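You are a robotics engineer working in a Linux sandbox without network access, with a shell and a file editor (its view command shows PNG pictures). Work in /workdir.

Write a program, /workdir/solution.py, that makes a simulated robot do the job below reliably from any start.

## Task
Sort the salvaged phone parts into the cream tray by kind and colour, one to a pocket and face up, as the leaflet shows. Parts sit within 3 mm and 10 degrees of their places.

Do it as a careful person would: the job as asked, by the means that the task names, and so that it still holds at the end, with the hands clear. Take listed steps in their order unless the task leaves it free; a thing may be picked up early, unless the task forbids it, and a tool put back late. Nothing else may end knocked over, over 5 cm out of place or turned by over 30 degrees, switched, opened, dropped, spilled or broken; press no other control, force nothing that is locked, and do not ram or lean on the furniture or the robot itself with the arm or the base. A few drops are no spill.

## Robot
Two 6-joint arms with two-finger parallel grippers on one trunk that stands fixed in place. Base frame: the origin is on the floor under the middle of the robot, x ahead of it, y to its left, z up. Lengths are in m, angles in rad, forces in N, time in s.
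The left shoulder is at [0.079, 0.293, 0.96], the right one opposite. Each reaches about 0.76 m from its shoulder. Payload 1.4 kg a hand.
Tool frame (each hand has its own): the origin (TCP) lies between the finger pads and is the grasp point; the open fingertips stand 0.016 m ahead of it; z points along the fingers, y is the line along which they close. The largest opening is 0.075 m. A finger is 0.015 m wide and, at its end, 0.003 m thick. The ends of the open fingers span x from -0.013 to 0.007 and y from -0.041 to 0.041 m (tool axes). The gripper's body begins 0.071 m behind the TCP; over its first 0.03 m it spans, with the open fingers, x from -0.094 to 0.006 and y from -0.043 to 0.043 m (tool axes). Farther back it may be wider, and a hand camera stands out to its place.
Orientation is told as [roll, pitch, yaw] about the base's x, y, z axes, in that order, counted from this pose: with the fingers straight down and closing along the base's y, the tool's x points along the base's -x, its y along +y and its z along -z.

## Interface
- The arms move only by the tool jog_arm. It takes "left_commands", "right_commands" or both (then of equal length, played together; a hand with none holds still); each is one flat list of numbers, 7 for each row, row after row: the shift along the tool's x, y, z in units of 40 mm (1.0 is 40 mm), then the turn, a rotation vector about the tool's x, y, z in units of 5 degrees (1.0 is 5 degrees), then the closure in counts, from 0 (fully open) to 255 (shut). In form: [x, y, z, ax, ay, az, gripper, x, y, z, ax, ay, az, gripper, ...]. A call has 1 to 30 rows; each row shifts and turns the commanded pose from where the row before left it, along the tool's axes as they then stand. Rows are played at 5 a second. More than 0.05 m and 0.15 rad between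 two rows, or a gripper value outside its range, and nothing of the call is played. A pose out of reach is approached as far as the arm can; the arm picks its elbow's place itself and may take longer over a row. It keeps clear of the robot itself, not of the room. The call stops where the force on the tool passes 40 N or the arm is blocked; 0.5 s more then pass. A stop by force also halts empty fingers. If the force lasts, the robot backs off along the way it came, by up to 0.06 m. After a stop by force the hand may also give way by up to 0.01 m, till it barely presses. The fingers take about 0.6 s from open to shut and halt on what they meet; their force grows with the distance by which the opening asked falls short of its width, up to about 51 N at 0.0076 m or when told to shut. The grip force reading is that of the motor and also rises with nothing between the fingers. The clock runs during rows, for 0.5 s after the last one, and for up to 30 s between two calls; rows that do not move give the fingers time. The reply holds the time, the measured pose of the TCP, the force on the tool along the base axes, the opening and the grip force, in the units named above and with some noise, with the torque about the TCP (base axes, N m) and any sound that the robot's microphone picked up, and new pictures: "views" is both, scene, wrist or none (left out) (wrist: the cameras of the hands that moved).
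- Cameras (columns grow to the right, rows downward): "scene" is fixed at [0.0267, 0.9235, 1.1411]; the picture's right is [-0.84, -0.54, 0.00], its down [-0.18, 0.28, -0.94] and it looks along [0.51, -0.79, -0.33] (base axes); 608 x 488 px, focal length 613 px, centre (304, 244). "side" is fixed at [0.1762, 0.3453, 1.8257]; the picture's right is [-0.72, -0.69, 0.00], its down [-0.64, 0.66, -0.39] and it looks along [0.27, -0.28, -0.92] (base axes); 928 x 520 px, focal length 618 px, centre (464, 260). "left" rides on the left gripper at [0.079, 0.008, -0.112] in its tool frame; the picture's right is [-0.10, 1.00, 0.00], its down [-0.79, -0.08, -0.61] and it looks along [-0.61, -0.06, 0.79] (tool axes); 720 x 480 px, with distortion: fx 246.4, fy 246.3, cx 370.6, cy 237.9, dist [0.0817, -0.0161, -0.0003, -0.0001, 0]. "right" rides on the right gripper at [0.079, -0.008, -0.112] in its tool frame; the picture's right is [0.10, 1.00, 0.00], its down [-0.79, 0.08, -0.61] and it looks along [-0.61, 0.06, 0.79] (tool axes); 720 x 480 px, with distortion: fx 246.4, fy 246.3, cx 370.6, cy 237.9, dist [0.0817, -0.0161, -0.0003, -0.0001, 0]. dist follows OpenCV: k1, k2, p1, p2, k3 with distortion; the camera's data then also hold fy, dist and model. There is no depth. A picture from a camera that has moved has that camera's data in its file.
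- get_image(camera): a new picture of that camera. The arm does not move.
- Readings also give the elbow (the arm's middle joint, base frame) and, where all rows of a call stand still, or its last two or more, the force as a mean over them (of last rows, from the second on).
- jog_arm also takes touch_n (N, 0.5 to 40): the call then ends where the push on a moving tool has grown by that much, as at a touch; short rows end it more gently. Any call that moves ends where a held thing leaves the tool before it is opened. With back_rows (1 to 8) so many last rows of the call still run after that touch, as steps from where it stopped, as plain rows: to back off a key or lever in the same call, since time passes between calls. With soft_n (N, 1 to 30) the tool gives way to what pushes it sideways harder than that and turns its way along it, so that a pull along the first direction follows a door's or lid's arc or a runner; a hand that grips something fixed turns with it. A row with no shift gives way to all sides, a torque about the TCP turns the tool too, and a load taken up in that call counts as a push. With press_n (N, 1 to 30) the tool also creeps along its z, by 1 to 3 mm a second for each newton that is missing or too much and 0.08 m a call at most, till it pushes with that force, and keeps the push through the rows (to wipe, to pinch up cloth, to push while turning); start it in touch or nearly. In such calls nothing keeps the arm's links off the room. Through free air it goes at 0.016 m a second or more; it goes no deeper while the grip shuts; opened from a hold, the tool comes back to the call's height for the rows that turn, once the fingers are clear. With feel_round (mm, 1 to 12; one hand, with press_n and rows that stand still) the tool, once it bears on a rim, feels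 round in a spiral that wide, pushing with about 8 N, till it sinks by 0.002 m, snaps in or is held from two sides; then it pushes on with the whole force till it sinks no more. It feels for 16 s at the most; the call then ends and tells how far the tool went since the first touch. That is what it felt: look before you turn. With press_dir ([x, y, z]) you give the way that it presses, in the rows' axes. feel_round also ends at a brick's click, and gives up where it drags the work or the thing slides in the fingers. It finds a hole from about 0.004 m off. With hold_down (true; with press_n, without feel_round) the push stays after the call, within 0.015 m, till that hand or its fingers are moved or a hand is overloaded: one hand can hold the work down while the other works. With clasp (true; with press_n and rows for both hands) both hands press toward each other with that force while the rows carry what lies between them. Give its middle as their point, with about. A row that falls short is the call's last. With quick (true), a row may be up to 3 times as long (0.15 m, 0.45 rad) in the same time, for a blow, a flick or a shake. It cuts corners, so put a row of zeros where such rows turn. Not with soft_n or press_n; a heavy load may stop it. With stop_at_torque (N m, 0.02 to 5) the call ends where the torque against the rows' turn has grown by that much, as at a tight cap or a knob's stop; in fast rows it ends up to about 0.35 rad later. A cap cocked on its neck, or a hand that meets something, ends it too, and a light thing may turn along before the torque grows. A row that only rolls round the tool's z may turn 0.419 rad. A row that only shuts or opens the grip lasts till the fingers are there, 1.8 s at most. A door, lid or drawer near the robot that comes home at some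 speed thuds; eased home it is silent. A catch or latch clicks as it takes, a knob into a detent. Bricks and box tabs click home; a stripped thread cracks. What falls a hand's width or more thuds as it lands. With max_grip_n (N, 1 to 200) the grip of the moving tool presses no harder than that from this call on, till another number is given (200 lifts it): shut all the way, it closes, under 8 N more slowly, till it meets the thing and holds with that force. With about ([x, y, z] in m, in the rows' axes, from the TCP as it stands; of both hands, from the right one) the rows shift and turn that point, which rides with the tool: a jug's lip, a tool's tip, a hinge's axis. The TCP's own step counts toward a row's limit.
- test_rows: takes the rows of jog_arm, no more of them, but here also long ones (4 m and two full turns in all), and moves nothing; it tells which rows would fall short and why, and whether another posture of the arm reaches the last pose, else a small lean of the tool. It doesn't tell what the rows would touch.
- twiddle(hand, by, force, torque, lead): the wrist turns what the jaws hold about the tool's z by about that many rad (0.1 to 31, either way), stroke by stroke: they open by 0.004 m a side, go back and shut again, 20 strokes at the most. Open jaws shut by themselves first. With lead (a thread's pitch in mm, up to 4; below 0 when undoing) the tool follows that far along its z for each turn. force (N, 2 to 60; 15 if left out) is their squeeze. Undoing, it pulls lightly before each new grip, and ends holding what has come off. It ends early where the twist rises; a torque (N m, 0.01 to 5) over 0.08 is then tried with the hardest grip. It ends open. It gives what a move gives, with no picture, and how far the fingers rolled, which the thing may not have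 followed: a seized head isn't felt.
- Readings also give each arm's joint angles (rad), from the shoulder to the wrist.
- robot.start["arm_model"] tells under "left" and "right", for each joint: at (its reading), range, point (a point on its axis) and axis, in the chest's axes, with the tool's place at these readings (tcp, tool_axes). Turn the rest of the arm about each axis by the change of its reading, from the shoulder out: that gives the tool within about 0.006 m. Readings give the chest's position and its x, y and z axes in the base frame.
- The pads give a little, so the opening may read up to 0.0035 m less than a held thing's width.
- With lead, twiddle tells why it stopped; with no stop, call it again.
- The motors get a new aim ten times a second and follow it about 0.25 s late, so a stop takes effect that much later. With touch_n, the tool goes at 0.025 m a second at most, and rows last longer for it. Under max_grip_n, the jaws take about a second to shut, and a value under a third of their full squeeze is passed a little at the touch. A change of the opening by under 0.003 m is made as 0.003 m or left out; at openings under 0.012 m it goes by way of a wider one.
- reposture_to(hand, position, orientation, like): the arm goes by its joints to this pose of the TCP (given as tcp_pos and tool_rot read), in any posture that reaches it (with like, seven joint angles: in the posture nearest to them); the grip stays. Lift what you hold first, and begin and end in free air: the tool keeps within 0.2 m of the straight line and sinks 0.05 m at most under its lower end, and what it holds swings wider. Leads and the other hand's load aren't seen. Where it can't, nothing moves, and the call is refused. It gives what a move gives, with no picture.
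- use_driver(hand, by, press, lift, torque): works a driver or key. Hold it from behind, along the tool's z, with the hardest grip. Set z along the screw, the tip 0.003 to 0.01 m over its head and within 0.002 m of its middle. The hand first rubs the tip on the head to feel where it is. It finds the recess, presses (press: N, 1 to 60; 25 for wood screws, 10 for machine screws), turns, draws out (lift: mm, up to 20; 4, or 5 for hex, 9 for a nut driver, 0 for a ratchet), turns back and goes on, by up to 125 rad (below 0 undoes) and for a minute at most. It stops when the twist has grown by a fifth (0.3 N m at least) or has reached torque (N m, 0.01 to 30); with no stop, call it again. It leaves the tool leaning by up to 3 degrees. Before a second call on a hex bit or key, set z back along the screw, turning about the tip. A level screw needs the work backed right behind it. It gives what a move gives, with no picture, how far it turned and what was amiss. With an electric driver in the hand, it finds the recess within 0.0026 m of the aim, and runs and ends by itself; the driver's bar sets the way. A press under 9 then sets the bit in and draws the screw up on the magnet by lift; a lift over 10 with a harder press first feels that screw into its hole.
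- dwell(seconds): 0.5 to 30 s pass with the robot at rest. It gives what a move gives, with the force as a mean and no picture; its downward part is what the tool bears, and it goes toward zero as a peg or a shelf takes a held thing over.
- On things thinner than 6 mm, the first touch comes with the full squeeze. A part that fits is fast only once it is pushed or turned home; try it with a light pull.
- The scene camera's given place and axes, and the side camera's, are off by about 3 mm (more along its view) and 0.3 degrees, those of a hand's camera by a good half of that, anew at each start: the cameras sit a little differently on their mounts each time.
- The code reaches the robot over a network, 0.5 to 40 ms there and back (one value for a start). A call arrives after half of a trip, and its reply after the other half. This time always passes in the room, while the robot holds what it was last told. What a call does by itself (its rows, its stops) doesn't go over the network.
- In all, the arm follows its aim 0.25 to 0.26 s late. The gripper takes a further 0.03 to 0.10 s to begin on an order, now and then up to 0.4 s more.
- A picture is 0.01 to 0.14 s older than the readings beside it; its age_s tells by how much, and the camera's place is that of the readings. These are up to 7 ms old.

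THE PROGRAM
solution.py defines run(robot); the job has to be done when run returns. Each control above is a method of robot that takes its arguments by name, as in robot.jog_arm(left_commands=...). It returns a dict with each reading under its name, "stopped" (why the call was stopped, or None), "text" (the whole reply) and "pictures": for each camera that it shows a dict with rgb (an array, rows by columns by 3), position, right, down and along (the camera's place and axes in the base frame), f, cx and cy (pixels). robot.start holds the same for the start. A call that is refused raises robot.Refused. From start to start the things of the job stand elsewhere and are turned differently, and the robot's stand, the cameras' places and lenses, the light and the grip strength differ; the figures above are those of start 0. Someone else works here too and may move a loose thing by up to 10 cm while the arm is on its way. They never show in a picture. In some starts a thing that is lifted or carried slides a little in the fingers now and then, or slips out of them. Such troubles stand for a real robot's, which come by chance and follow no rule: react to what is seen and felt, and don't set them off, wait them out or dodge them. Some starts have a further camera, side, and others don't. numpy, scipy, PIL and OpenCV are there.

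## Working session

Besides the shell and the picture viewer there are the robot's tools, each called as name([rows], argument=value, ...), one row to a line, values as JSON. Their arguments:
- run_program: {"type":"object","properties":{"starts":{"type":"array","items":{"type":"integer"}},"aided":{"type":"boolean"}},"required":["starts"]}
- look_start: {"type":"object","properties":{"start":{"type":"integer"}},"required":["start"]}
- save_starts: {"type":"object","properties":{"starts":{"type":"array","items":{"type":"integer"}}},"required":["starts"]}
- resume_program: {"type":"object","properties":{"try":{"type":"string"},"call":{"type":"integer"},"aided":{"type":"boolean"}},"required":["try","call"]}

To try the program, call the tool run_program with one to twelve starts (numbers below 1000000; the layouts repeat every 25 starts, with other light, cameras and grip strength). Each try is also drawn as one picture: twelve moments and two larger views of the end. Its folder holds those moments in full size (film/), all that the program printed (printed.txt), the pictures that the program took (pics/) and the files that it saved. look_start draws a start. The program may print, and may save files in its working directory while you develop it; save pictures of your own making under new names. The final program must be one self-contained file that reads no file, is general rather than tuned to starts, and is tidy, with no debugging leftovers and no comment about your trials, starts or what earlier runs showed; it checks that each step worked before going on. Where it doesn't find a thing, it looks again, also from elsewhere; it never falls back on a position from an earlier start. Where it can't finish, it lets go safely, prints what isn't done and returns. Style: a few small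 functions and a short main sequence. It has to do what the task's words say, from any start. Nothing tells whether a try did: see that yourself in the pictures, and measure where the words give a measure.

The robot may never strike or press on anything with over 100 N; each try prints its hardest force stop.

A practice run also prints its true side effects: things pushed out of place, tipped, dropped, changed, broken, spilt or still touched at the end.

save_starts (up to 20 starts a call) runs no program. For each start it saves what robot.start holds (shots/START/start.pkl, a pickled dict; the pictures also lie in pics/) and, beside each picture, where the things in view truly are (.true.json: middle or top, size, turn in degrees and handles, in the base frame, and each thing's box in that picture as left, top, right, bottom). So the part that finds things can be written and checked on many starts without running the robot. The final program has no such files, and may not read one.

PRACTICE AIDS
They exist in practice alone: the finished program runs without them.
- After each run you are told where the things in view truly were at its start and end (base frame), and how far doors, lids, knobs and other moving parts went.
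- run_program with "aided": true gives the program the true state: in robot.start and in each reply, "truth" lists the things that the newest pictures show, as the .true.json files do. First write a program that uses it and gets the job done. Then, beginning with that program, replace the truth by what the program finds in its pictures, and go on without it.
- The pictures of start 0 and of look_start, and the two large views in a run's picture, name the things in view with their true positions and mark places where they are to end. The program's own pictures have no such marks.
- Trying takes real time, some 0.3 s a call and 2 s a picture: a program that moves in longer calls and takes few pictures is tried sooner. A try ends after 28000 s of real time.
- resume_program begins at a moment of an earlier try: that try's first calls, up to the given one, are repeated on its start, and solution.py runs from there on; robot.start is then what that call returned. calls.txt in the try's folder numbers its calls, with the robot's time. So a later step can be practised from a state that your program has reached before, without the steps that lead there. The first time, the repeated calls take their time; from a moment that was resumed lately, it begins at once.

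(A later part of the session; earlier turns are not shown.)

```bash
cd /workdir/dev; cat p1_geometry.py p3_tray.py p6_plan.py; cat log.py
```

```text
"""Sorts the phone parts into the pockets of the tray.

Edge models of the parts and the tray are fitted to the pictures of the hand cameras. The tray's printed labels also
show where a hand truly is, which corrects the arm's readings. Each part is carried straight to its pocket, or by way
of a free place on the table where one grip won't do, and every step is checked in a new picture.
All places are told from the middle of the tray's floor, where it is first seen.
"""
from copy import copy
from dataclasses import dataclass, replace
from functools import cached_property
from itertools import islice, product

import cv2
import numpy as np
from scipy.optimize import linprog
from scipy.spatial.transform import Rotation

MM = 1e-3
norm, inv = np.linalg.norm, np.linalg.inv


# ---------------------------------------------------------------- geometry

def unit(v):
    return v / (norm(v, axis=-1, keepdims=True) + 1e-12)


def turn(v):
    return Rotation.from_rotvec(v).as_matrix()


def pose(p, R=np.eye(3)):
    T = np.eye(4)
    T[:3, :3], T[:3, 3] = R, p
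    return T


def framed(p, axes):
    """The pose at p with these x, y and z axes, made exactly square."""
    return pose(p, Rotation.from_matrix(np.array(axes).T).as_matrix())


def level(p, yaw=0.0):
    return pose(p, turn([0, 0, yaw]))


def heading(T):
    return np.arctan2(-T[0, 1], T[1, 1])


def flattened(T, z=0):
    return level([*T[:2, 3], z], heading(T))


def apply(T, P):
    return P @ T[:3, :3].T + T[:3, 3]


def moved(T, d):
    """T after a shift and a turn about its own origin. diff gives such a change between two poses."""
    return pose(T[:3, 3] + d[:3], turn(d[3:]) @ T[:3, :3])


def raised(T, dz):
    return pose([0, 0, dz]) @ T


def diff(A, B):
    return np.r_[(A - B)[:3, 3], Rotation.from_matrix(A[:3, :3] @ B[:3, :3].T).as_rotvec()]


def gap(A, B):
    return norm((A - B)[:2, 3])


def rect(x0, x1, y0, y1):
    return np.array([(x0, y0), (x1, y0), (x1, y1), (x0, y1)], float)


def disc(r, x=0, y=0, n=16):
    a = (np.arange(n) + 0.5) * 2 * np.pi / n
    return np.c_[x + r * np.cos(a), y + r * np.sin(a)]


def rounded(x, y, r):
    corners = disc(r, n=24)
    return corners + np.sign(corners) * [x - r, y - r]


def edges(poly, z, inside=(0, 0, 0), depth=0, style=0, step=2.0):
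    """Edge points of a polygon in mm: place, tangent, depth of the side below, style and the contrast of the inside."""
    rows = []
    for a, b, step in zip(poly, np.roll(poly, -1, 0), np.resize(step, len(poly))):
        n = max(1, int(norm(b - a) / step))
        tangent = (b - a) / norm(b - a)
        rows += [[*(a + (b - a) * (i + 0.5) / n) * MM, z * MM, *tangent, 0, depth * MM, style, *inside]
                 for i in range(n)]
    return np.array(rows)


def placed(T, E):
    """An edge model at the pose T."""
    return np.c_[apply(T, E[:, :3]), E[:, 3:6] @ T[:3, :3].T, E[:, 6:]]


def cells(P):
    """The index of points in a map of the whole table."""
    return tuple(np.clip(np.rint(P[..., :2] / MM).astype(int) + np.array(MAP) // 2, 0, np.array(MAP) - 1).T)


def paint(canvas, poly, T, value):
    """Fills a polygon (mm, in the frame T) on a map with a pixel for each mm and the origin at its middle."""
    xy = (poly @ T[:2, :2].T + T[:2, 3] / MM + np.array(canvas.shape) // 2)[:, ::-1]
    return cv2.fillPoly(canvas, [(xy * 16).round().astype(np.int32)], float(value), shift=4)


# ---------------------------------------------------------------- the things on the table (sizes in mm)

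@dataclass(eq=False)
class Kind:
    """A kind of part as it looks with one side up, and how to take it."""
    name: str
    size: tuple
    edges: np.ndarray
    mark: np.ndarray  # the edges of what is printed in its pocket
    face: float  # the height of the face that is looked for
    tinted: np.ndarray  # the shape on that face that stands out in a picture
    holes: tuple  # the holes in that shape
    spots: np.ndarray  # where its colour is read
    hues: dict = None  # log red / green and log blue / green
    symmetry: int = 1
    grip_at: tuple = (0, 0)  # where to take it by its ends, and by its sides
    flats: tuple = (7, 7)  # half the length of the faces there
    tips: tuple = (-2.5, 0.8)  # the best and the greatest height of the fingertips over its underside
    tumbled: bool = False
    steepest: float = 0.7  # the greatest lean of the hand at which its place between the fingers is seen well

    @property
    def tall(self):
        return self.size[2] > 5


LINE, FACING, DYED = 1, 2, 3  # styles of edge: a printed line, one seen only from its side, the end of a part's colour
DARK, LIGHT, GOLD = (-0.6, -0.6, -0.5), (0.6, 0.6, 0.5), (0.9, 0.4, -0.3)
LENS, ORANGE = (-0.3, 0.3, 1.1), (0.75, 0, -0.75)
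DYES = {'red': (0.91, 0.27, 0.32), 'yellow': (0.77, 0.59, 0.24), 'purple': (0.6, 0.39, 0.7)}

PLATE = np.array([(-11.5, -19.8), (-8.5, -22), (2, -22), (2, -12), (11.5, -12), (11.5, 3.7), (8, 3.7), (8, 15),
                  (3, 15), (3, 22), (-11.5, 22)])
SHIELD, PORT = rect(-10.6, -2.3, 13.8, 21.7), rect(-11.5, -4.1, -4.5, 4.5)
BOARD = Kind(
    'board', (23, 44, 3.2),
    np.vstack([edges(PLATE, 0.7, DARK, 0.7), edges(SHIELD, 2.9), edges(PORT, 3.1),
               edges(disc(2.2, -7.4, -9.5, 8), 2.2, GOLD), edges(rect(7.9, 9.5, -8.3, 2.3), 2.4, GOLD, step=2.5)]),
    mark=edges(rect(-5.72, 5.72, -10.95, 10.95), 0, DARK, step=3.7), face=1, tinted=PLATE, holes=(SHIELD, PORT),
    spots=np.array([*product((2, 4), range(-9, 14, 3)), *product((-6, -8), (7, 9, 11))]),
    hues={'blue': (-0.38, 0.3), 'green': (-0.5, -0.48), 'black': (0.02, -0.04)}, grip_at=(-3.5, -4), flats=(5, 7))

CARD, WINDOW, RECESS = rect(-7.3, 7.3, -18, 18), rect(-5.4, 5.4, -15.4, 1.2), rect(-5.4, 5.4, 3.3, 15.6)
HOLDER = Kind(
    'holder', (15, 36, 2),
    np.vstack([edges(CARD, 1.5, depth=1.5, style=DYED, step=[1.2, 2.5]),
               edges(WINDOW[::-1], 1.5, depth=1.5, style=DYED, step=[1.5, 2.5]),
               edges(rect(-4.5, 4.5, -15.4, -13), 1, DARK, step=[1.5, 2.5])[7:13]]),
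    mark=edges(rect(-3.8, 3.8, -8.95, 8.95), 0, DARK, step=3.5), face=1.5, tinted=CARD, holes=(WINDOW,),
    spots=np.array([*product((-6, 6), range(-16, 17, 4)), *product((-3, 0, 3), (-16.7, 3, 9, 16))]),
    hues={'red': (1.02, 0.1), 'yellow': (0.21, -0.72), 'purple': (0.34, 0.5)}, flats=(7, 18))

FRAME = rounded(16, 16, 8.2)
BEZEL = Kind(
    'bezel', (32, 32, 3),
    np.vstack([edges(FRAME, 2.3, depth=2.3), edges(disc(9.5, n=24), 3, DARK), edges(disc(3.7, n=10), 3, LENS)]),
    mark=edges(disc(7.44), 0, style=LINE), face=3, tinted=disc(9.5), holes=(), spots=disc(13.5),
    symmetry=4, steepest=0.6)

BASE, BODY, STRIPE = rect(-7, 7, -7, 7), rect(-2.6, 3.6, -6.5, 6.5), rect(2.5, 4.4, -6.9, 6.9)
MODULE = Kind(
    'module', (14, 14, 7.5),
    np.vstack([edges(rect(-6.9, 6.9, -6.9, 6.9), 6, depth=6), edges(rect(-6.4, 6.4, -6.4, 6.4), 6, LIGHT, style=FACING),
               edges(BASE, 0.8, -np.array(GOLD), style=FACING), edges(disc(4.7), 7.3, DARK),
               edges(disc(2.1, n=10), 7.3, LENS)]),
    mark=edges(disc(2.8), 0, style=LINE), face=7.2, tinted=disc(1.9), holes=(), spots=disc(6.2),
    symmetry=4, tips=(2.5, 4), steepest=0.5)

ON_ITS_SIDE = Kind(
    'module', (7.5, 14, 14),
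    np.vstack([edges(BODY, 13.5, depth=13, step=[1.5, 2]), edges(STRIPE, 13.8, ORANGE, step=1.5),
               [[*corner * MM, z * MM, 0, 0, 1, 0, 0, 0, 0, 0] for corner in BODY for z in (2.5, 5.5, 8.5, 11.5)]]),
    mark=None, face=13.7, tinted=rect(3, 4, -7, 7), holes=(), spots=disc(5) * [0, 1],
    grip_at=(-2, 0), flats=(3, 7), tips=(2, 6), tumbled=True)
MODULE_BACK = Kind(
    'module', (14, 14, 7.5), np.vstack([edges(BASE, 7.5), edges(BASE * 0.95, 7, DARK, 5.5, FACING)]),
    mark=None, face=7.5, tinted=BASE, holes=(), spots=disc(5), symmetry=4, tips=(2, 3.5), tumbled=True)
BOARD_BACK = replace(BOARD, edges=edges(PLATE[::-1] * [1, -1], 3.1, DARK, 0.7), face=3.1, tinted=PLATE * [1, -1],
                     holes=(), spots=BOARD.spots * [1, -1], grip_at=(-3.5, 4), tumbled=True)
BEZEL_BACK = replace(BEZEL, edges=edges(FRAME, 3, depth=2.3), tinted=FRAME, tumbled=True)
HOLDER_BACK = replace(HOLDER, tumbled=True)


@dataclass(eq=False)
class Part:
    """A part where it lies, or as a pocket is to hold it. T is the middle of its underside."""
    kind: Kind
    colour: str
    T: np.ndarray
    trust: float = 1
    perched: bool = False  # on a wall of its pocket, which a single picture may not show

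    def __str__(self):
        return f'{self.colour} {self.kind.name}' if self.kind.hues else self.kind.name

    @property
    def edges(self):
        E = self.kind.edges.copy()
        E[E[:, 7] == DYED, 8:] = DYES.get(self.colour, 0)
        return E

    @property
    def top(self):
        return apply(self.T, np.array([0, 0, self.kind.size[2] * MM]))[2]

    def outline(self, margin=0):
        x, y = np.array(self.kind.size[:2]) / 2 + margin
        return rounded(x, y, 2 + margin + 6 * (self.kind.name == 'bezel'))

    def layer(self, z, margin=0, step=0.7):
        """A grid of points over the part, z mm above its underside."""
        halves = np.array(self.kind.size[:2]) / 2 + margin
        x, y = (np.linspace(-half, half, int(2 * half / step) + 2) for half in halves)
        return np.stack(np.meshgrid(x, y, z), -1).reshape(-1, 3) * MM

    def touches(self, other, margin):
        a, b = (np.float32(part.outline(margin / 2) @ part.T[:2, :2].T + part.T[:2, 3] / MM) for part in (self, other))
        return cv2.intersectConvexConvex(a, b)[0] > 0

    def like(self, other):
        return self.kind.name == other.kind.name and self.colour == other.colour

    def fills(self, pocket):
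        """Whether this part lies in the pocket as it should: of its sort, face up, straight and down on the floor."""
        n = self.kind.symmetry
        twist = abs((heading(inv(pocket.T) @ self.T) * n + np.pi) % (2 * np.pi) - np.pi) / n
        face_up = self.T[2, 2] > 0.997 and not self.kind.tumbled and not self.perched
        in_place = twist < 0.16 and gap(self.T, pocket.T) < 0.0021 and self.T[2, 3] < 0.0014
        return self.like(pocket) and face_up and in_place

    def hides(self, other):
        """Whether other is only another sighting of this part, or of a piece of it."""
        if other.kind.tall:
            return gap(self.T, other.T) < 0.013 and (self.kind.tall or other.trust < self.trust / 2)
        near = gap(self.T, other.T) < (0.012 if other.trust > 0.7 * self.trust else 0.031)
        return near and (not self.kind.tall or other.kind is BEZEL)


POCKETS = [Part(kind, colour, pose([x * MM, y * MM, 0])) for kind, colour, x, y in (
    [(BOARD, c, x, y) for c, y in (('blue', 100.3), ('green', 0), ('black', -100.3)) for x in (86.9, 47.8)]
    + [(HOLDER, c, x, y) for c, x in (('red', -7.35), ('yellow', -42.45), ('purple', -77.55)) for y in (-65.2, -124.35)]
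    + [(BEZEL, 'black', x, y) for x in (-17.4, -68.55) for y in (43.1, -3.05)]
    + [(MODULE, 'black', x, y) for x in (-17.4, -68.55) for y in (135.5, 97.3)])]
TABLE, MAT_TOP, RIB_TOP, WALL = -7 * MM, -4 * MM, 3 * MM, 3 * MM
MAP = (641, 1201)
RIM, FLOOR = rounded(114.5, 173.5, 30), rounded(102, 160, 18)
TERRACES = [(RIM, 0.01)] + [(rounded(103 + 1.5 * k, 161 + 1.5 * k, 14 + 3 * k), 0.0027 * k) for k in (3, 2, 1, 0)]
DIVIDERS = [rect(18, 24.5, -165, 165), rect(-108, 20, 70, 76.5), rect(-108, 20, -35.5, -29)]
MAT, RIBS = rounded(160, 95, 12), [rect(-148, 156, y - 9, y + 9) for y in (-46, 46)]


# ---------------------------------------------------------------- finding the tray

LABELS = {'blue': (-1.1, -0.6, -0.1), 'green': (-1, -0.4, -1), 'black': (-1.4, -1.3, -1.2),
          'red': (-0.2, -1.3, -1.1), 'yellow': (0, -0.2, -0.8), 'purple': (-0.5, -0.9, -0.1)}
CREAM = (1.06, 1, 0.9)
MARKS = np.vstack([placed(pocket.T, pocket.kind.mark) for pocket in POCKETS])


def find_tray(view):
    """The tray's pose in a picture, from its coloured labels, or None."""
    tint = np.log((view.img + 8) / (cv2.medianBlur(np.uint8(view.img.clip(0, 255)), 41) + 8.0))
    count, blobs, stats, centres = cv2.connectedComponentsWithStats((tint.min(2) < -0.45) * view.free)
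    pairs = []
    for i in range(1, count):
        if 15 < stats[i, 4] < 1500:
            colour = np.median(tint[blobs == i], 0)
            name = max(LABELS, key=lambda c: colour @ LABELS[c] / norm(LABELS[c]))
            pairs += [(*pocket.T[:3, 3], *centres[i]) for pocket in POCKETS[:12] if pocket.colour == name]
    if len(pairs) < 10:
        return None
    P, uv = np.hsplit(np.array(pairs), [3])
    K = np.array([[view.lens['f'], 0, view.lens['cx']], [0, view.lens['fy'], view.lens['cy']], [0, 0, 1]])
    dist, dice, best = np.array(view.lens['dist']), np.random.default_rng(0), (4, None)
    rays = np.insert(cv2.undistortPoints(uv[:, None].copy(), K, dist)[:, 0], 2, 1, 1) @ view.T[:3, :3].T
    shifts = -rays * view.T[2, 3] / rays[:, 2:] - P  # true pairs of label and blob agree on the tray's place
    groups = [np.flatnonzero(norm(shifts - shift, axis=1) < 0.035) for shift in shifts]
    for pick in (dice.choice(group, 3, replace=False) for group in groups if len(group) > 4 for _ in range(60)):
        for r, t in zip(*cv2.solveP3P(P[pick], uv[pick], K, dist, cv2.SOLVEPNP_AP3P)[1:]):
            T = view.T @ pose(t.ravel(), turn(np.nan_to_num(r.ravel())))
            if np.trace(T[:3, :3]) > 2.88 and abs(T[2, 3]) < 0.1:
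                agreeing = np.exp(-((view.pixels(apply(T, P)) - uv) ** 2).sum(1) / 9).sum()
                best = max(best, (agreeing, T), key=lambda b: b[0])
    if best[1] is not None:
        T, share, _ = fit(MARKS, best[1], [view], [0.002] * 3 + [0.01] * 3, (6, 3, 2, 1.5))
        return T if share > 0.55 else None


def white_balance(view):
    """The factors for red, green and blue that give the tray's floor its true colour."""
    floor = np.mgrid[-0.09:0.09:0.005, -0.15:0.15:0.005, 0:1].reshape(3, -1).T
    colour = np.median(sample(view.img, view.pixels(floor[None, view.shows(floor)]))[0], 0)
    return np.array(CREAM) * colour[1] / colour


def sharpening(view):
    """How much a camera's pictures need sharpening, by how far it spreads the edges of the tray's labels."""
    S = view.profiles(MARKS[MARKS[:, 7] != LINE], np.eye(4), np.arange(-3, 3.1, 0.5))[0]
    spread = np.median(S.sum(1) / (S.max(1) + 1e-6)) / 2
    return np.clip(2 * (spread - 2.1), 0, 1.3)


def refind_tray(view, tray, pockets, landmarks):
    """The pose of a tray that has been shifted, from the dark labels and parts on its floor, or None."""
    img, valid = view.from_above(tray[:3, 3], (441, 561))
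    brightness = np.log(img.min(2) + 25)
    feature = np.where(valid, np.minimum(brightness - cv2.medianBlur(np.uint8(brightness * 40), 61) / 40, 0), 0)
    yaws = heading(tray) + np.radians(np.arange(-36, 37, 3))
    guesses = [pose(tray[:3, 3]) @ T for T, _ in matches(feature, np.ones_like(valid), FLOOR, pockets, yaws, 0.02)[:3]]
    for guess in guesses + [flattened(T) for T in [find_tray(view)] if T is not None]:
        sigma = [0.003, 0.003, 0.001, 0.005, 0.005, 0.025]
        T, share, _ = fit(placed(inv(tray), landmarks), guess, [view], sigma, (12, 5, 3, 2, 1.5))
        if share > 0.48 and view.shows(placed(T @ inv(tray), landmarks)).sum() > 80:
            return flattened(T)


# ---------------------------------------------------------------- choosing grips

HOVER = 0.03
HEMMED_IN, DETOUR = 5, 12  # the prices of a grip that would close above a module, and of a second rest on the way
LEANS = np.radians([-27, -20, -12, 0, 8, 16, 22, 27, 32, 36, 39, 43, 50])
PAD = np.array([(0.007 - u * (0.015 + 0.022 * t), 0, 0.016 - 0.001 * u - 0.029 * t)  # the end of a finger's pad
                for u in np.linspace(0, 1, 31) for t in np.linspace(0, 0.4, 25)])
SLIDES = np.array(sorted(range(-18, 19, 3), key=abs)) * MM  # how far off the gripping point a part may be taken
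RESTS = sorted(product((-0.155, -0.1, -0.03), np.arange(-0.36, 0.4, 0.035)),  # where parts may wait
               key=lambda p: abs(p[1]) + 2 * p[0])


@dataclass
class Grip:
    """A way to hold a part."""
    arm: Arm
    kind: Kind
    lean: float
    quarter: int  # quarter turns of the hand against the part
    skew: float = 0  # a further turn, which the part takes up as the fingers close

    @property
    def width(self):
        return self.kind.size[1 - self.quarter % 2] * MM

    @property
    def span(self):
        return self.width * (np.cos(self.skew) + abs(np.sin(self.skew)))

    @cached_property
    def footing(self):
        """The hand's pose with the middle of what its slanting tips touch at the origin, and half that length."""
        H = hand([0, 0, 0], 0, self.lean)
        x, _, z = apply(H, PAD).T
        touching = x[z < z.min() + (3 if self.kind.tall else 2.5) * MM]
        return pose([-(touching.min() + touching.max()) / 2, 0, -z.min()]) @ H, np.ptp(touching) / 2

    def on(self, T, slide=0):
        """The hand's pose on a part at T."""
        kind, across = self.kind, self.quarter % 2
        if T[2, 2] > (0.93 if kind.tall else 0.97):
            middle = np.array([0, 0, kind.size[2] * MM / 2])
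            T = level(apply(T, middle) - middle, heading(T))
        point = level(np.r_[kind.grip_at, 0] * np.eye(3)[across] * MM, self.quarter * np.pi / 2 + self.skew)
        return T @ point @ pose([slide, 0, kind.tips[0] * MM]) @ self.footing[0]

    def headroom(self, heights, H, room):
        """The least height of hand and camera over what lies under them, as the fingers close from room away."""
        t, u, v = np.meshgrid([0, 0.06, 0.15, 0.3, 0.5, 0.8], np.linspace(0, 1, 12), np.linspace(0, 1, 7))
        x, y = 0.008 - u * (0.017 + 0.022 * t), self.span / 2 + 0.001 + v * (room + 0.003 + 0.0055 * t)
        P = apply(H, np.vstack([np.stack([x, side * y, 0.016 - 0.03 * t], -1).reshape(-1, 3) for side in (1, -1)]))
        P = np.vstack([P, apply(H, BELLY), apply(H, CAMERA) + np.c_[disc(0.02), np.full(16, -0.016)]])
        return (P[:, 2] - heights[cells(P)]).min()

    def around(self, T, heights, rooms):
        """For picking a part up: a price, the hand's pose, how far things hold the hand up, and each finger's room."""
        best, farthest = (np.inf,), max(0.004, self.kind.flats[self.quarter % 2] * MM + self.footing[1] - 0.004)
        for slide, room in product(SLIDES[abs(SLIDES) < farthest], rooms):
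            price = 150 * (0.005 - room) + 100 * abs(slide) + (abs(slide) > 0.004)
            if price < best[0]:
                H = self.on(T, slide)
                lift = max(0, -self.headroom(heights, H, room))
                too_high = max(0, apply(inv(T) @ raised(H, lift), PAD)[:, 2].min() - self.kind.tips[1] * MM)
                price += 100 * lift + 1000 * too_high + 3 * (too_high > 0.0007)
                best = min(best, (price, H, lift, room), key=lambda option: option[0])
        return best


def hovering(H):
    """The pose over H in which the fingers are clear of everything and the camera has a fair view under them."""
    return raised(H, max(0, HOVER - apply(H, np.vstack([PAD, BELLY]))[:, 2].min(), 0.1 - apply(H, CAMERA)[2]))


def grips(arms, kind, T, surroundings=None, across=False, exact=False):
    """The grips with which a part can be set down at T or, given its surroundings, picked up there, with prices."""
    found, skews = {}, (0, -0.5, 0.5) if surroundings and kind in (MODULE, MODULE_BACK) else (0,)
    for arm, lean, quarter, skew in product(arms, LEANS, range(0, 4, 1 if across or kind.symmetry > 1 else 2), skews):
        grip = Grip(arm, kind, lean, quarter, skew)
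        H = grip.on(T)
        if (strain := arm.strain(H)) < np.inf and arm.strain(hovering(H)) < np.inf:
            key = arm, lean, quarter * (kind.symmetry == 1)
            price = lean ** 2 / 2 + 0.4 * (lean < 0) + (3 + 6 * exact) * max(0, lean - 0.62)
            price += 3 * (exact and lean > kind.steepest)
            price += strain + 0.1 * arm.parked + key[2] % 2 + 5 * abs(skew)
            if surroundings:
                face_on = unit(apply(hovering(H), CAMERA) - T[:3, 3]) @ T[:3, 2]
                askew = 20 * (H[:3, 1] @ T[:3, 2]) ** 2 + 12 * H[2, 1] ** 2
                price += grip.around(T, *surroundings)[0] + askew + 10 * max(0, 0.55 - face_on)
            found[key] = min(found.get(key, (np.inf,)), (price, grip), key=lambda f: f[0])
    return found


def cheapest(options):
    return min((price for price, _ in options.values()), default=np.inf)


def link(picks, places):
    """The cheapest way to carry a part: its price, and the grips as they stand to the part at the two ends."""
    ways = [(picks[key][0] + places[key][0], picks[key][1], places[key][1]) for key in picks if key in places]
    return min(ways, key=lambda way: way[0], default=(np.inf, None, None))


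def onward(picks, places):
    """The price of going on from a rest: in one move or, failing that, by way of a further rest."""
    detours = [DETOUR + pick + place for (pick, first), (place, last) in product(picks.values(), places.values())
               if first.arm is last.arm]
    return min([link(picks, places)[0], *detours])


def free_rests(heights):
    """Level places with room around them, on the table or a mat."""
    around = (np.c_[disc(0.034, n=60), np.zeros(60)] * np.linspace(0, 1, 12)[:, None, None]).reshape(-1, 3)
    grounds = [(p, heights[cells(around + [*p, 0])]) for p in RESTS]
    return [pose([*p, z[0]]) for p, z in grounds if np.ptp(z) < MM and z[0] < -2 * MM]


def turning_over(arms, kind):
    """The grips that let go a tumbled part taken with the greatest lean, so that it falls over onto its next side."""
    return {(arm, LEANS[-1], 0): (0, Grip(arm, kind, -0.65 if kind.tall else -0.92, 0)) for arm in arms}


def plan(arms, scene, part, pocket):
    """The next move toward a pocket, or aside if that is None: two grips, and the pocket or rest where it ends."""
    kind, heights = part.kind, scene.heights(part)
    here = heights, scene.rooms(part.T)
    across = kind.symmetry == 1 and cheapest(grips(arms, kind, part.T, here)) > 2.5
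    picks, places = grips(arms, kind, part.T, here, across), {}
    if pocket:
        places = turning_over(arms, kind) if kind.tumbled else grips(arms, kind, pocket.T, exact=True)
    best = *link(picks, places), pocket
    rests = [T for T in free_rests(heights) if gap(T, part.T) > 0.03 and (pocket or abs(T[1, 3]) > 0.07)]
    fair = max(3.5, 3 + cheapest(picks))
    for tried, rest in enumerate(sorted(rests, key=lambda T: 0 if pocket else gap(T, part.T) + T[0, 3])[:8]):
        if best[0] <= fair + tried:
            break
        for yaw in np.radians(range(0, 360 // kind.symmetry, 45)):
            spot = replace(part, T=rest @ level([0, 0, 0], yaw))
            there = grips(arms, kind, spot.T, (heights, scene.rooms(spot.T)) if kind.tumbled else None, across)
            price, *first = link(picks, there)
            price += onward(there, places) + 0.5 if pocket else 0
            best = min(best, (price, *first, spot), key=lambda way: way[0])
    return best[1:]


# ================================================================ development wrapper
import pickle, sys, time
np.set_printoptions(precision=1,suppress=True,linewidth=200)
class Cut(Exception): pass
CUT=1400
class Recorder:
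    def __init__(s,robot):
        s.r=robot;s.start=robot.start;s.Refused=robot.Refused;s.log=[];s.views=[];s.notes=open('notes.txt','w');s.scenes=[];s.locs=[];s.hands=[]
    def __getattr__(s,name):
        def call(**k):
            if len(s.log)>CUT: raise Cut()
            o=getattr(s.r,name)(**k)
            s.log.append((name,k,{**o,'pictures':{c:{a:b for a,b in p.items() if a!='rgb'} for c,p in o.get('pictures',{}).items()}}))
            if o.get("stopped"): note('   STOPPED',str(o['stopped'])[:150])
            elif 'sound' in o['text'] or 'heard' in o['text']: note('   SOUND',[l for l in o['text'].split('\n') if 'sound' in l or 'heard' in l])
            return o
        return call
    def save(s):
        pickle.dump((s.start,s.log),open('log.pkl','wb'))
        pickle.dump([(i,a.side,a.mount,w,v.T,getattr(v,'share',0),n) for i,a,w,v,n in s.views],open('views.pkl','wb'));pickle.dump({a.side:a.corrections for i,a,w,v,n in s.views},open('wb.pkl','wb'))
        pickle.dump((s.locs,s.hands),open('locs.pkl','wb'));pickle.dump(s.scenes,open('scenes.pkl','wb'));s.notes.close()
REC=None
def note(*a): print(len(REC.log),*a,file=REC.notes,flush=True)
def mm(T,O=np.eye(4)): return diff(T,O)*1e3
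def wrap(owner,name):
    def deco(f):
        g=globals() if owner is None else None
        old=g[name] if g else getattr(owner,name)
        new=lambda *a,**k:f(old,*a,**k)
        g.__setitem__(name,new) if g else setattr(owner,name,new)
    return deco
class Light: pass
def kn(k): return 'side' if k is ON_ITS_SIDE else 'down' if k is MODULE_BACK else k.name+'_back'*k.tumbled
@wrap(Arm,'look')
def _(old,a):
    r=REC
    for k,e in enumerate(r.views[:-30]):
        if isinstance(e[3],View): l=Light();l.T=e[3].T;l.share=getattr(e[3],'share',0);r.views[k]=(*e[:3],l,e[4])
    v=old(a);v.i=len(r.log)-1;v.share=None
    r.views.append((v.i,a,a.width,v,sys._getframe(3).f_code.co_name));return v
@wrap(Arm,'sight')
def _(old,a,v,L):
    o=old(a,v,L);v.share=o[1] and round(float(o[1]),2);v.jump='' if o[0] is None else mm(o[0],a.reckoned(v))[:3];return o
@wrap(Scene,'move_tray')
def _(old,s,T):
    note('TRAY MOVED',mm(T));old(s,T)
@wrap(None,'refind_tray')
def _(old,*a):
    t=time.time();o=old(*a);note('   refind',o is not None,'share',a[0].share,round(time.time()-t,1),'s view',a[0].i);return o
@wrap(None,'observe')
def _(old,a,s):
    v=old(a,s)
    if sys._getframe(2).f_code.co_name in ('place','bring_over','lower'): note('   obs',v.share,v.jump)
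    return v
@wrap(Arm,'settle')
def _(old,a,T,*p,**k):
    n=len(REC.log);o=old(a,T,*p,**k);note('   settle',o,len(REC.log)-n,-a.miss(T)*1e3);return o
@wrap(Arm,'go')
def _(old,a,T,*p,**k):
    o=old(a,T,*p,**k)
    if sys._getframe(2).f_code.co_name=='draw_out': note('   DRAW go',-a.miss(T)[:3]*1e3,apply(a.T,TIP)*1e3,REC.log[-1][2][a.side+'_wrist_force'])
    if not o: note('   go failed',a.joints(T) is None,-a.miss(T)*1e3)
    return o
@wrap(Arm,'shut')
def _(old,a):
    old(a);note('   shut',round(a.width*1e3,1),'tip',apply(a.T,TIP)*1e3)
@wrap(None,'locate')
def _(old,part,v,*p):
    kind,T=part.kind,part.T;S,s=old(part,v,*p)
    if sys._getframe(3).f_code.co_name=='confirm': return S,s
    REC.locs.append((v.i,kn(kind),part.colour,T,p[1],S,s));note('   locate',kn(kind),colour_of(kind,S,v),'share',round(s,2),'moved',mm(S,T)[[0,1,2,5]],'z',round(S[2,3]*1e3,1),'tilt',round(np.degrees(np.arccos(min(1,S[2,2]))),1),'| loc',v.share,v.jump,'view',v.i);return S,s
_fit=fit
@wrap(None,'fit')
def _(old,*a):
    global FITS
    FITS=FITS[-4:]+[old(*a)];return FITS[-1]
FITS=[]
@wrap(None,'in_hand')
def _(old,part,g,v,guess):
    REC.hands.append((v.i,kn(part.kind),part.colour,guess))
    try: return old(part,g,v,guess)
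    finally: note('   in hand',mm(FITS[-2][0],guess),round(FITS[-2][1],2),'wide',mm(FITS[-1][0],guess)[[0,2,4]],round(FITS[-1][1],2),'view',v.i)
@wrap(None,'plan')
def _(old,arms,scene,part,goal):
    t=time.time();o=a,b,end=old(arms,scene,part,goal)
    note('PLAN',kn(part.kind) if part.kind.tumbled else part,mm(part.T),round(part.trust,2),a and (a.arm.side,round(np.degrees(a.lean)),a.quarter,b.quarter,a.skew),'to',end is not None and mm(end.T)[[0,1,5]],'s',round(time.time()-t,1))
    REC.scenes.append((len(REC.log),dict(scene.mats),scene.tray,[(kn(p.kind),p.colour,p.T,p.trust) for p in scene.parts]));return o
@wrap(None,'let_go')
def _(old,scene,part,arm,held):
    T=arm.T@held;g=min(scene.pockets,key=lambda p:gap(p.T,T))
    if scene.in_tray(T): note('   RELEASE',part,mm(T,g.T),'tip z',round(apply(arm.T,TIP)[2]*1e3,1))
    old(scene,part,arm,held)
@wrap(None,'place')
def _(old,scene,part,grip,held,goal):
    old(scene,part,grip,held,goal);note('   LIES',part,mm(part.T,goal.T),scene.in_tray(goal.T) and ('seated' if part not in scene.loose() else 'NOT SEATED'))
@wrap(None,'need')
def _(old,c,t):
    if not c: note('FAILED',t)
    old(c,t)
@wrap(None,'survey')
def _(old,arm,scene):
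    note('SURVEY',arm.side);old(arm,scene)
    note('   mats',{k:mm(T)[[0,1,5]] for k,T in scene.mats.items()})
    for p in scene.loose():
        if p.T[1,3]*arm.sign>-.03 and p.trust>.15: note('   seen',kn(p.kind) if p.kind.tumbled else p,mm(p.T),round(p.trust,2))
@wrap(None,'examine')
def _(old,arms,scene,T):
    note('EXAMINE',mm(T)[:3]);V=old(arms,scene,T)
    for p in scene.parts:
        if gap(p.T,T)<.04 or gap(p.T,T)<.12 and p.trust>SURE and p in scene.loose(): note('   there',kn(p.kind) if p.kind.tumbled else p,mm(p.T),round(p.trust,2),p not in scene.loose())
    return V
@wrap(None,'shows_recess')
def _(old,v,h):
    o=old(v,h);note('   RECESS',h,o,unit(apply(inv(h.T),v.T[:3,3]))*100,'view',v.i);return o
@wrap(None,'sits_well')
def _(old,scene,k,V):
    o=old(scene,k,V);f=max(FITS,key=lambda f:f[1])
    note('   sits',k,'WELL' if o else 'BADLY',mm(f[0],k.T),round(f[1],2))
    return o
@wrap(None,'check_tray')
def _(old,arms,scene):
    note('CHECK');old(arms,scene)
    for k in scene.pockets:
        p=min(scene.parts,key=lambda p:gap(p.T,k.T));note('   FINAL',k,p,mm(p.T,k.T),round(p.trust,2),p.fills(k))
    note('   base',[(a.side,a.base*1e3,a.errors[0]*1e3) for a in arms])
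@wrap(None,'run')
def _(old,robot):
    global REC
    REC=Recorder(robot);t=time.time()
    try: old(REC)
    except Cut: print('CUT')
    finally: note('END',round(time.time()-t),'s');REC.save()
@wrap(None,'draw_out')
def _(old,scene,part,grip):
    T=part.T;note('DRAW',mm(T)[:3],scene.way_out(part)*1e3);old(scene,part,grip);note('   DRAWN',mm(part.T,T))
```

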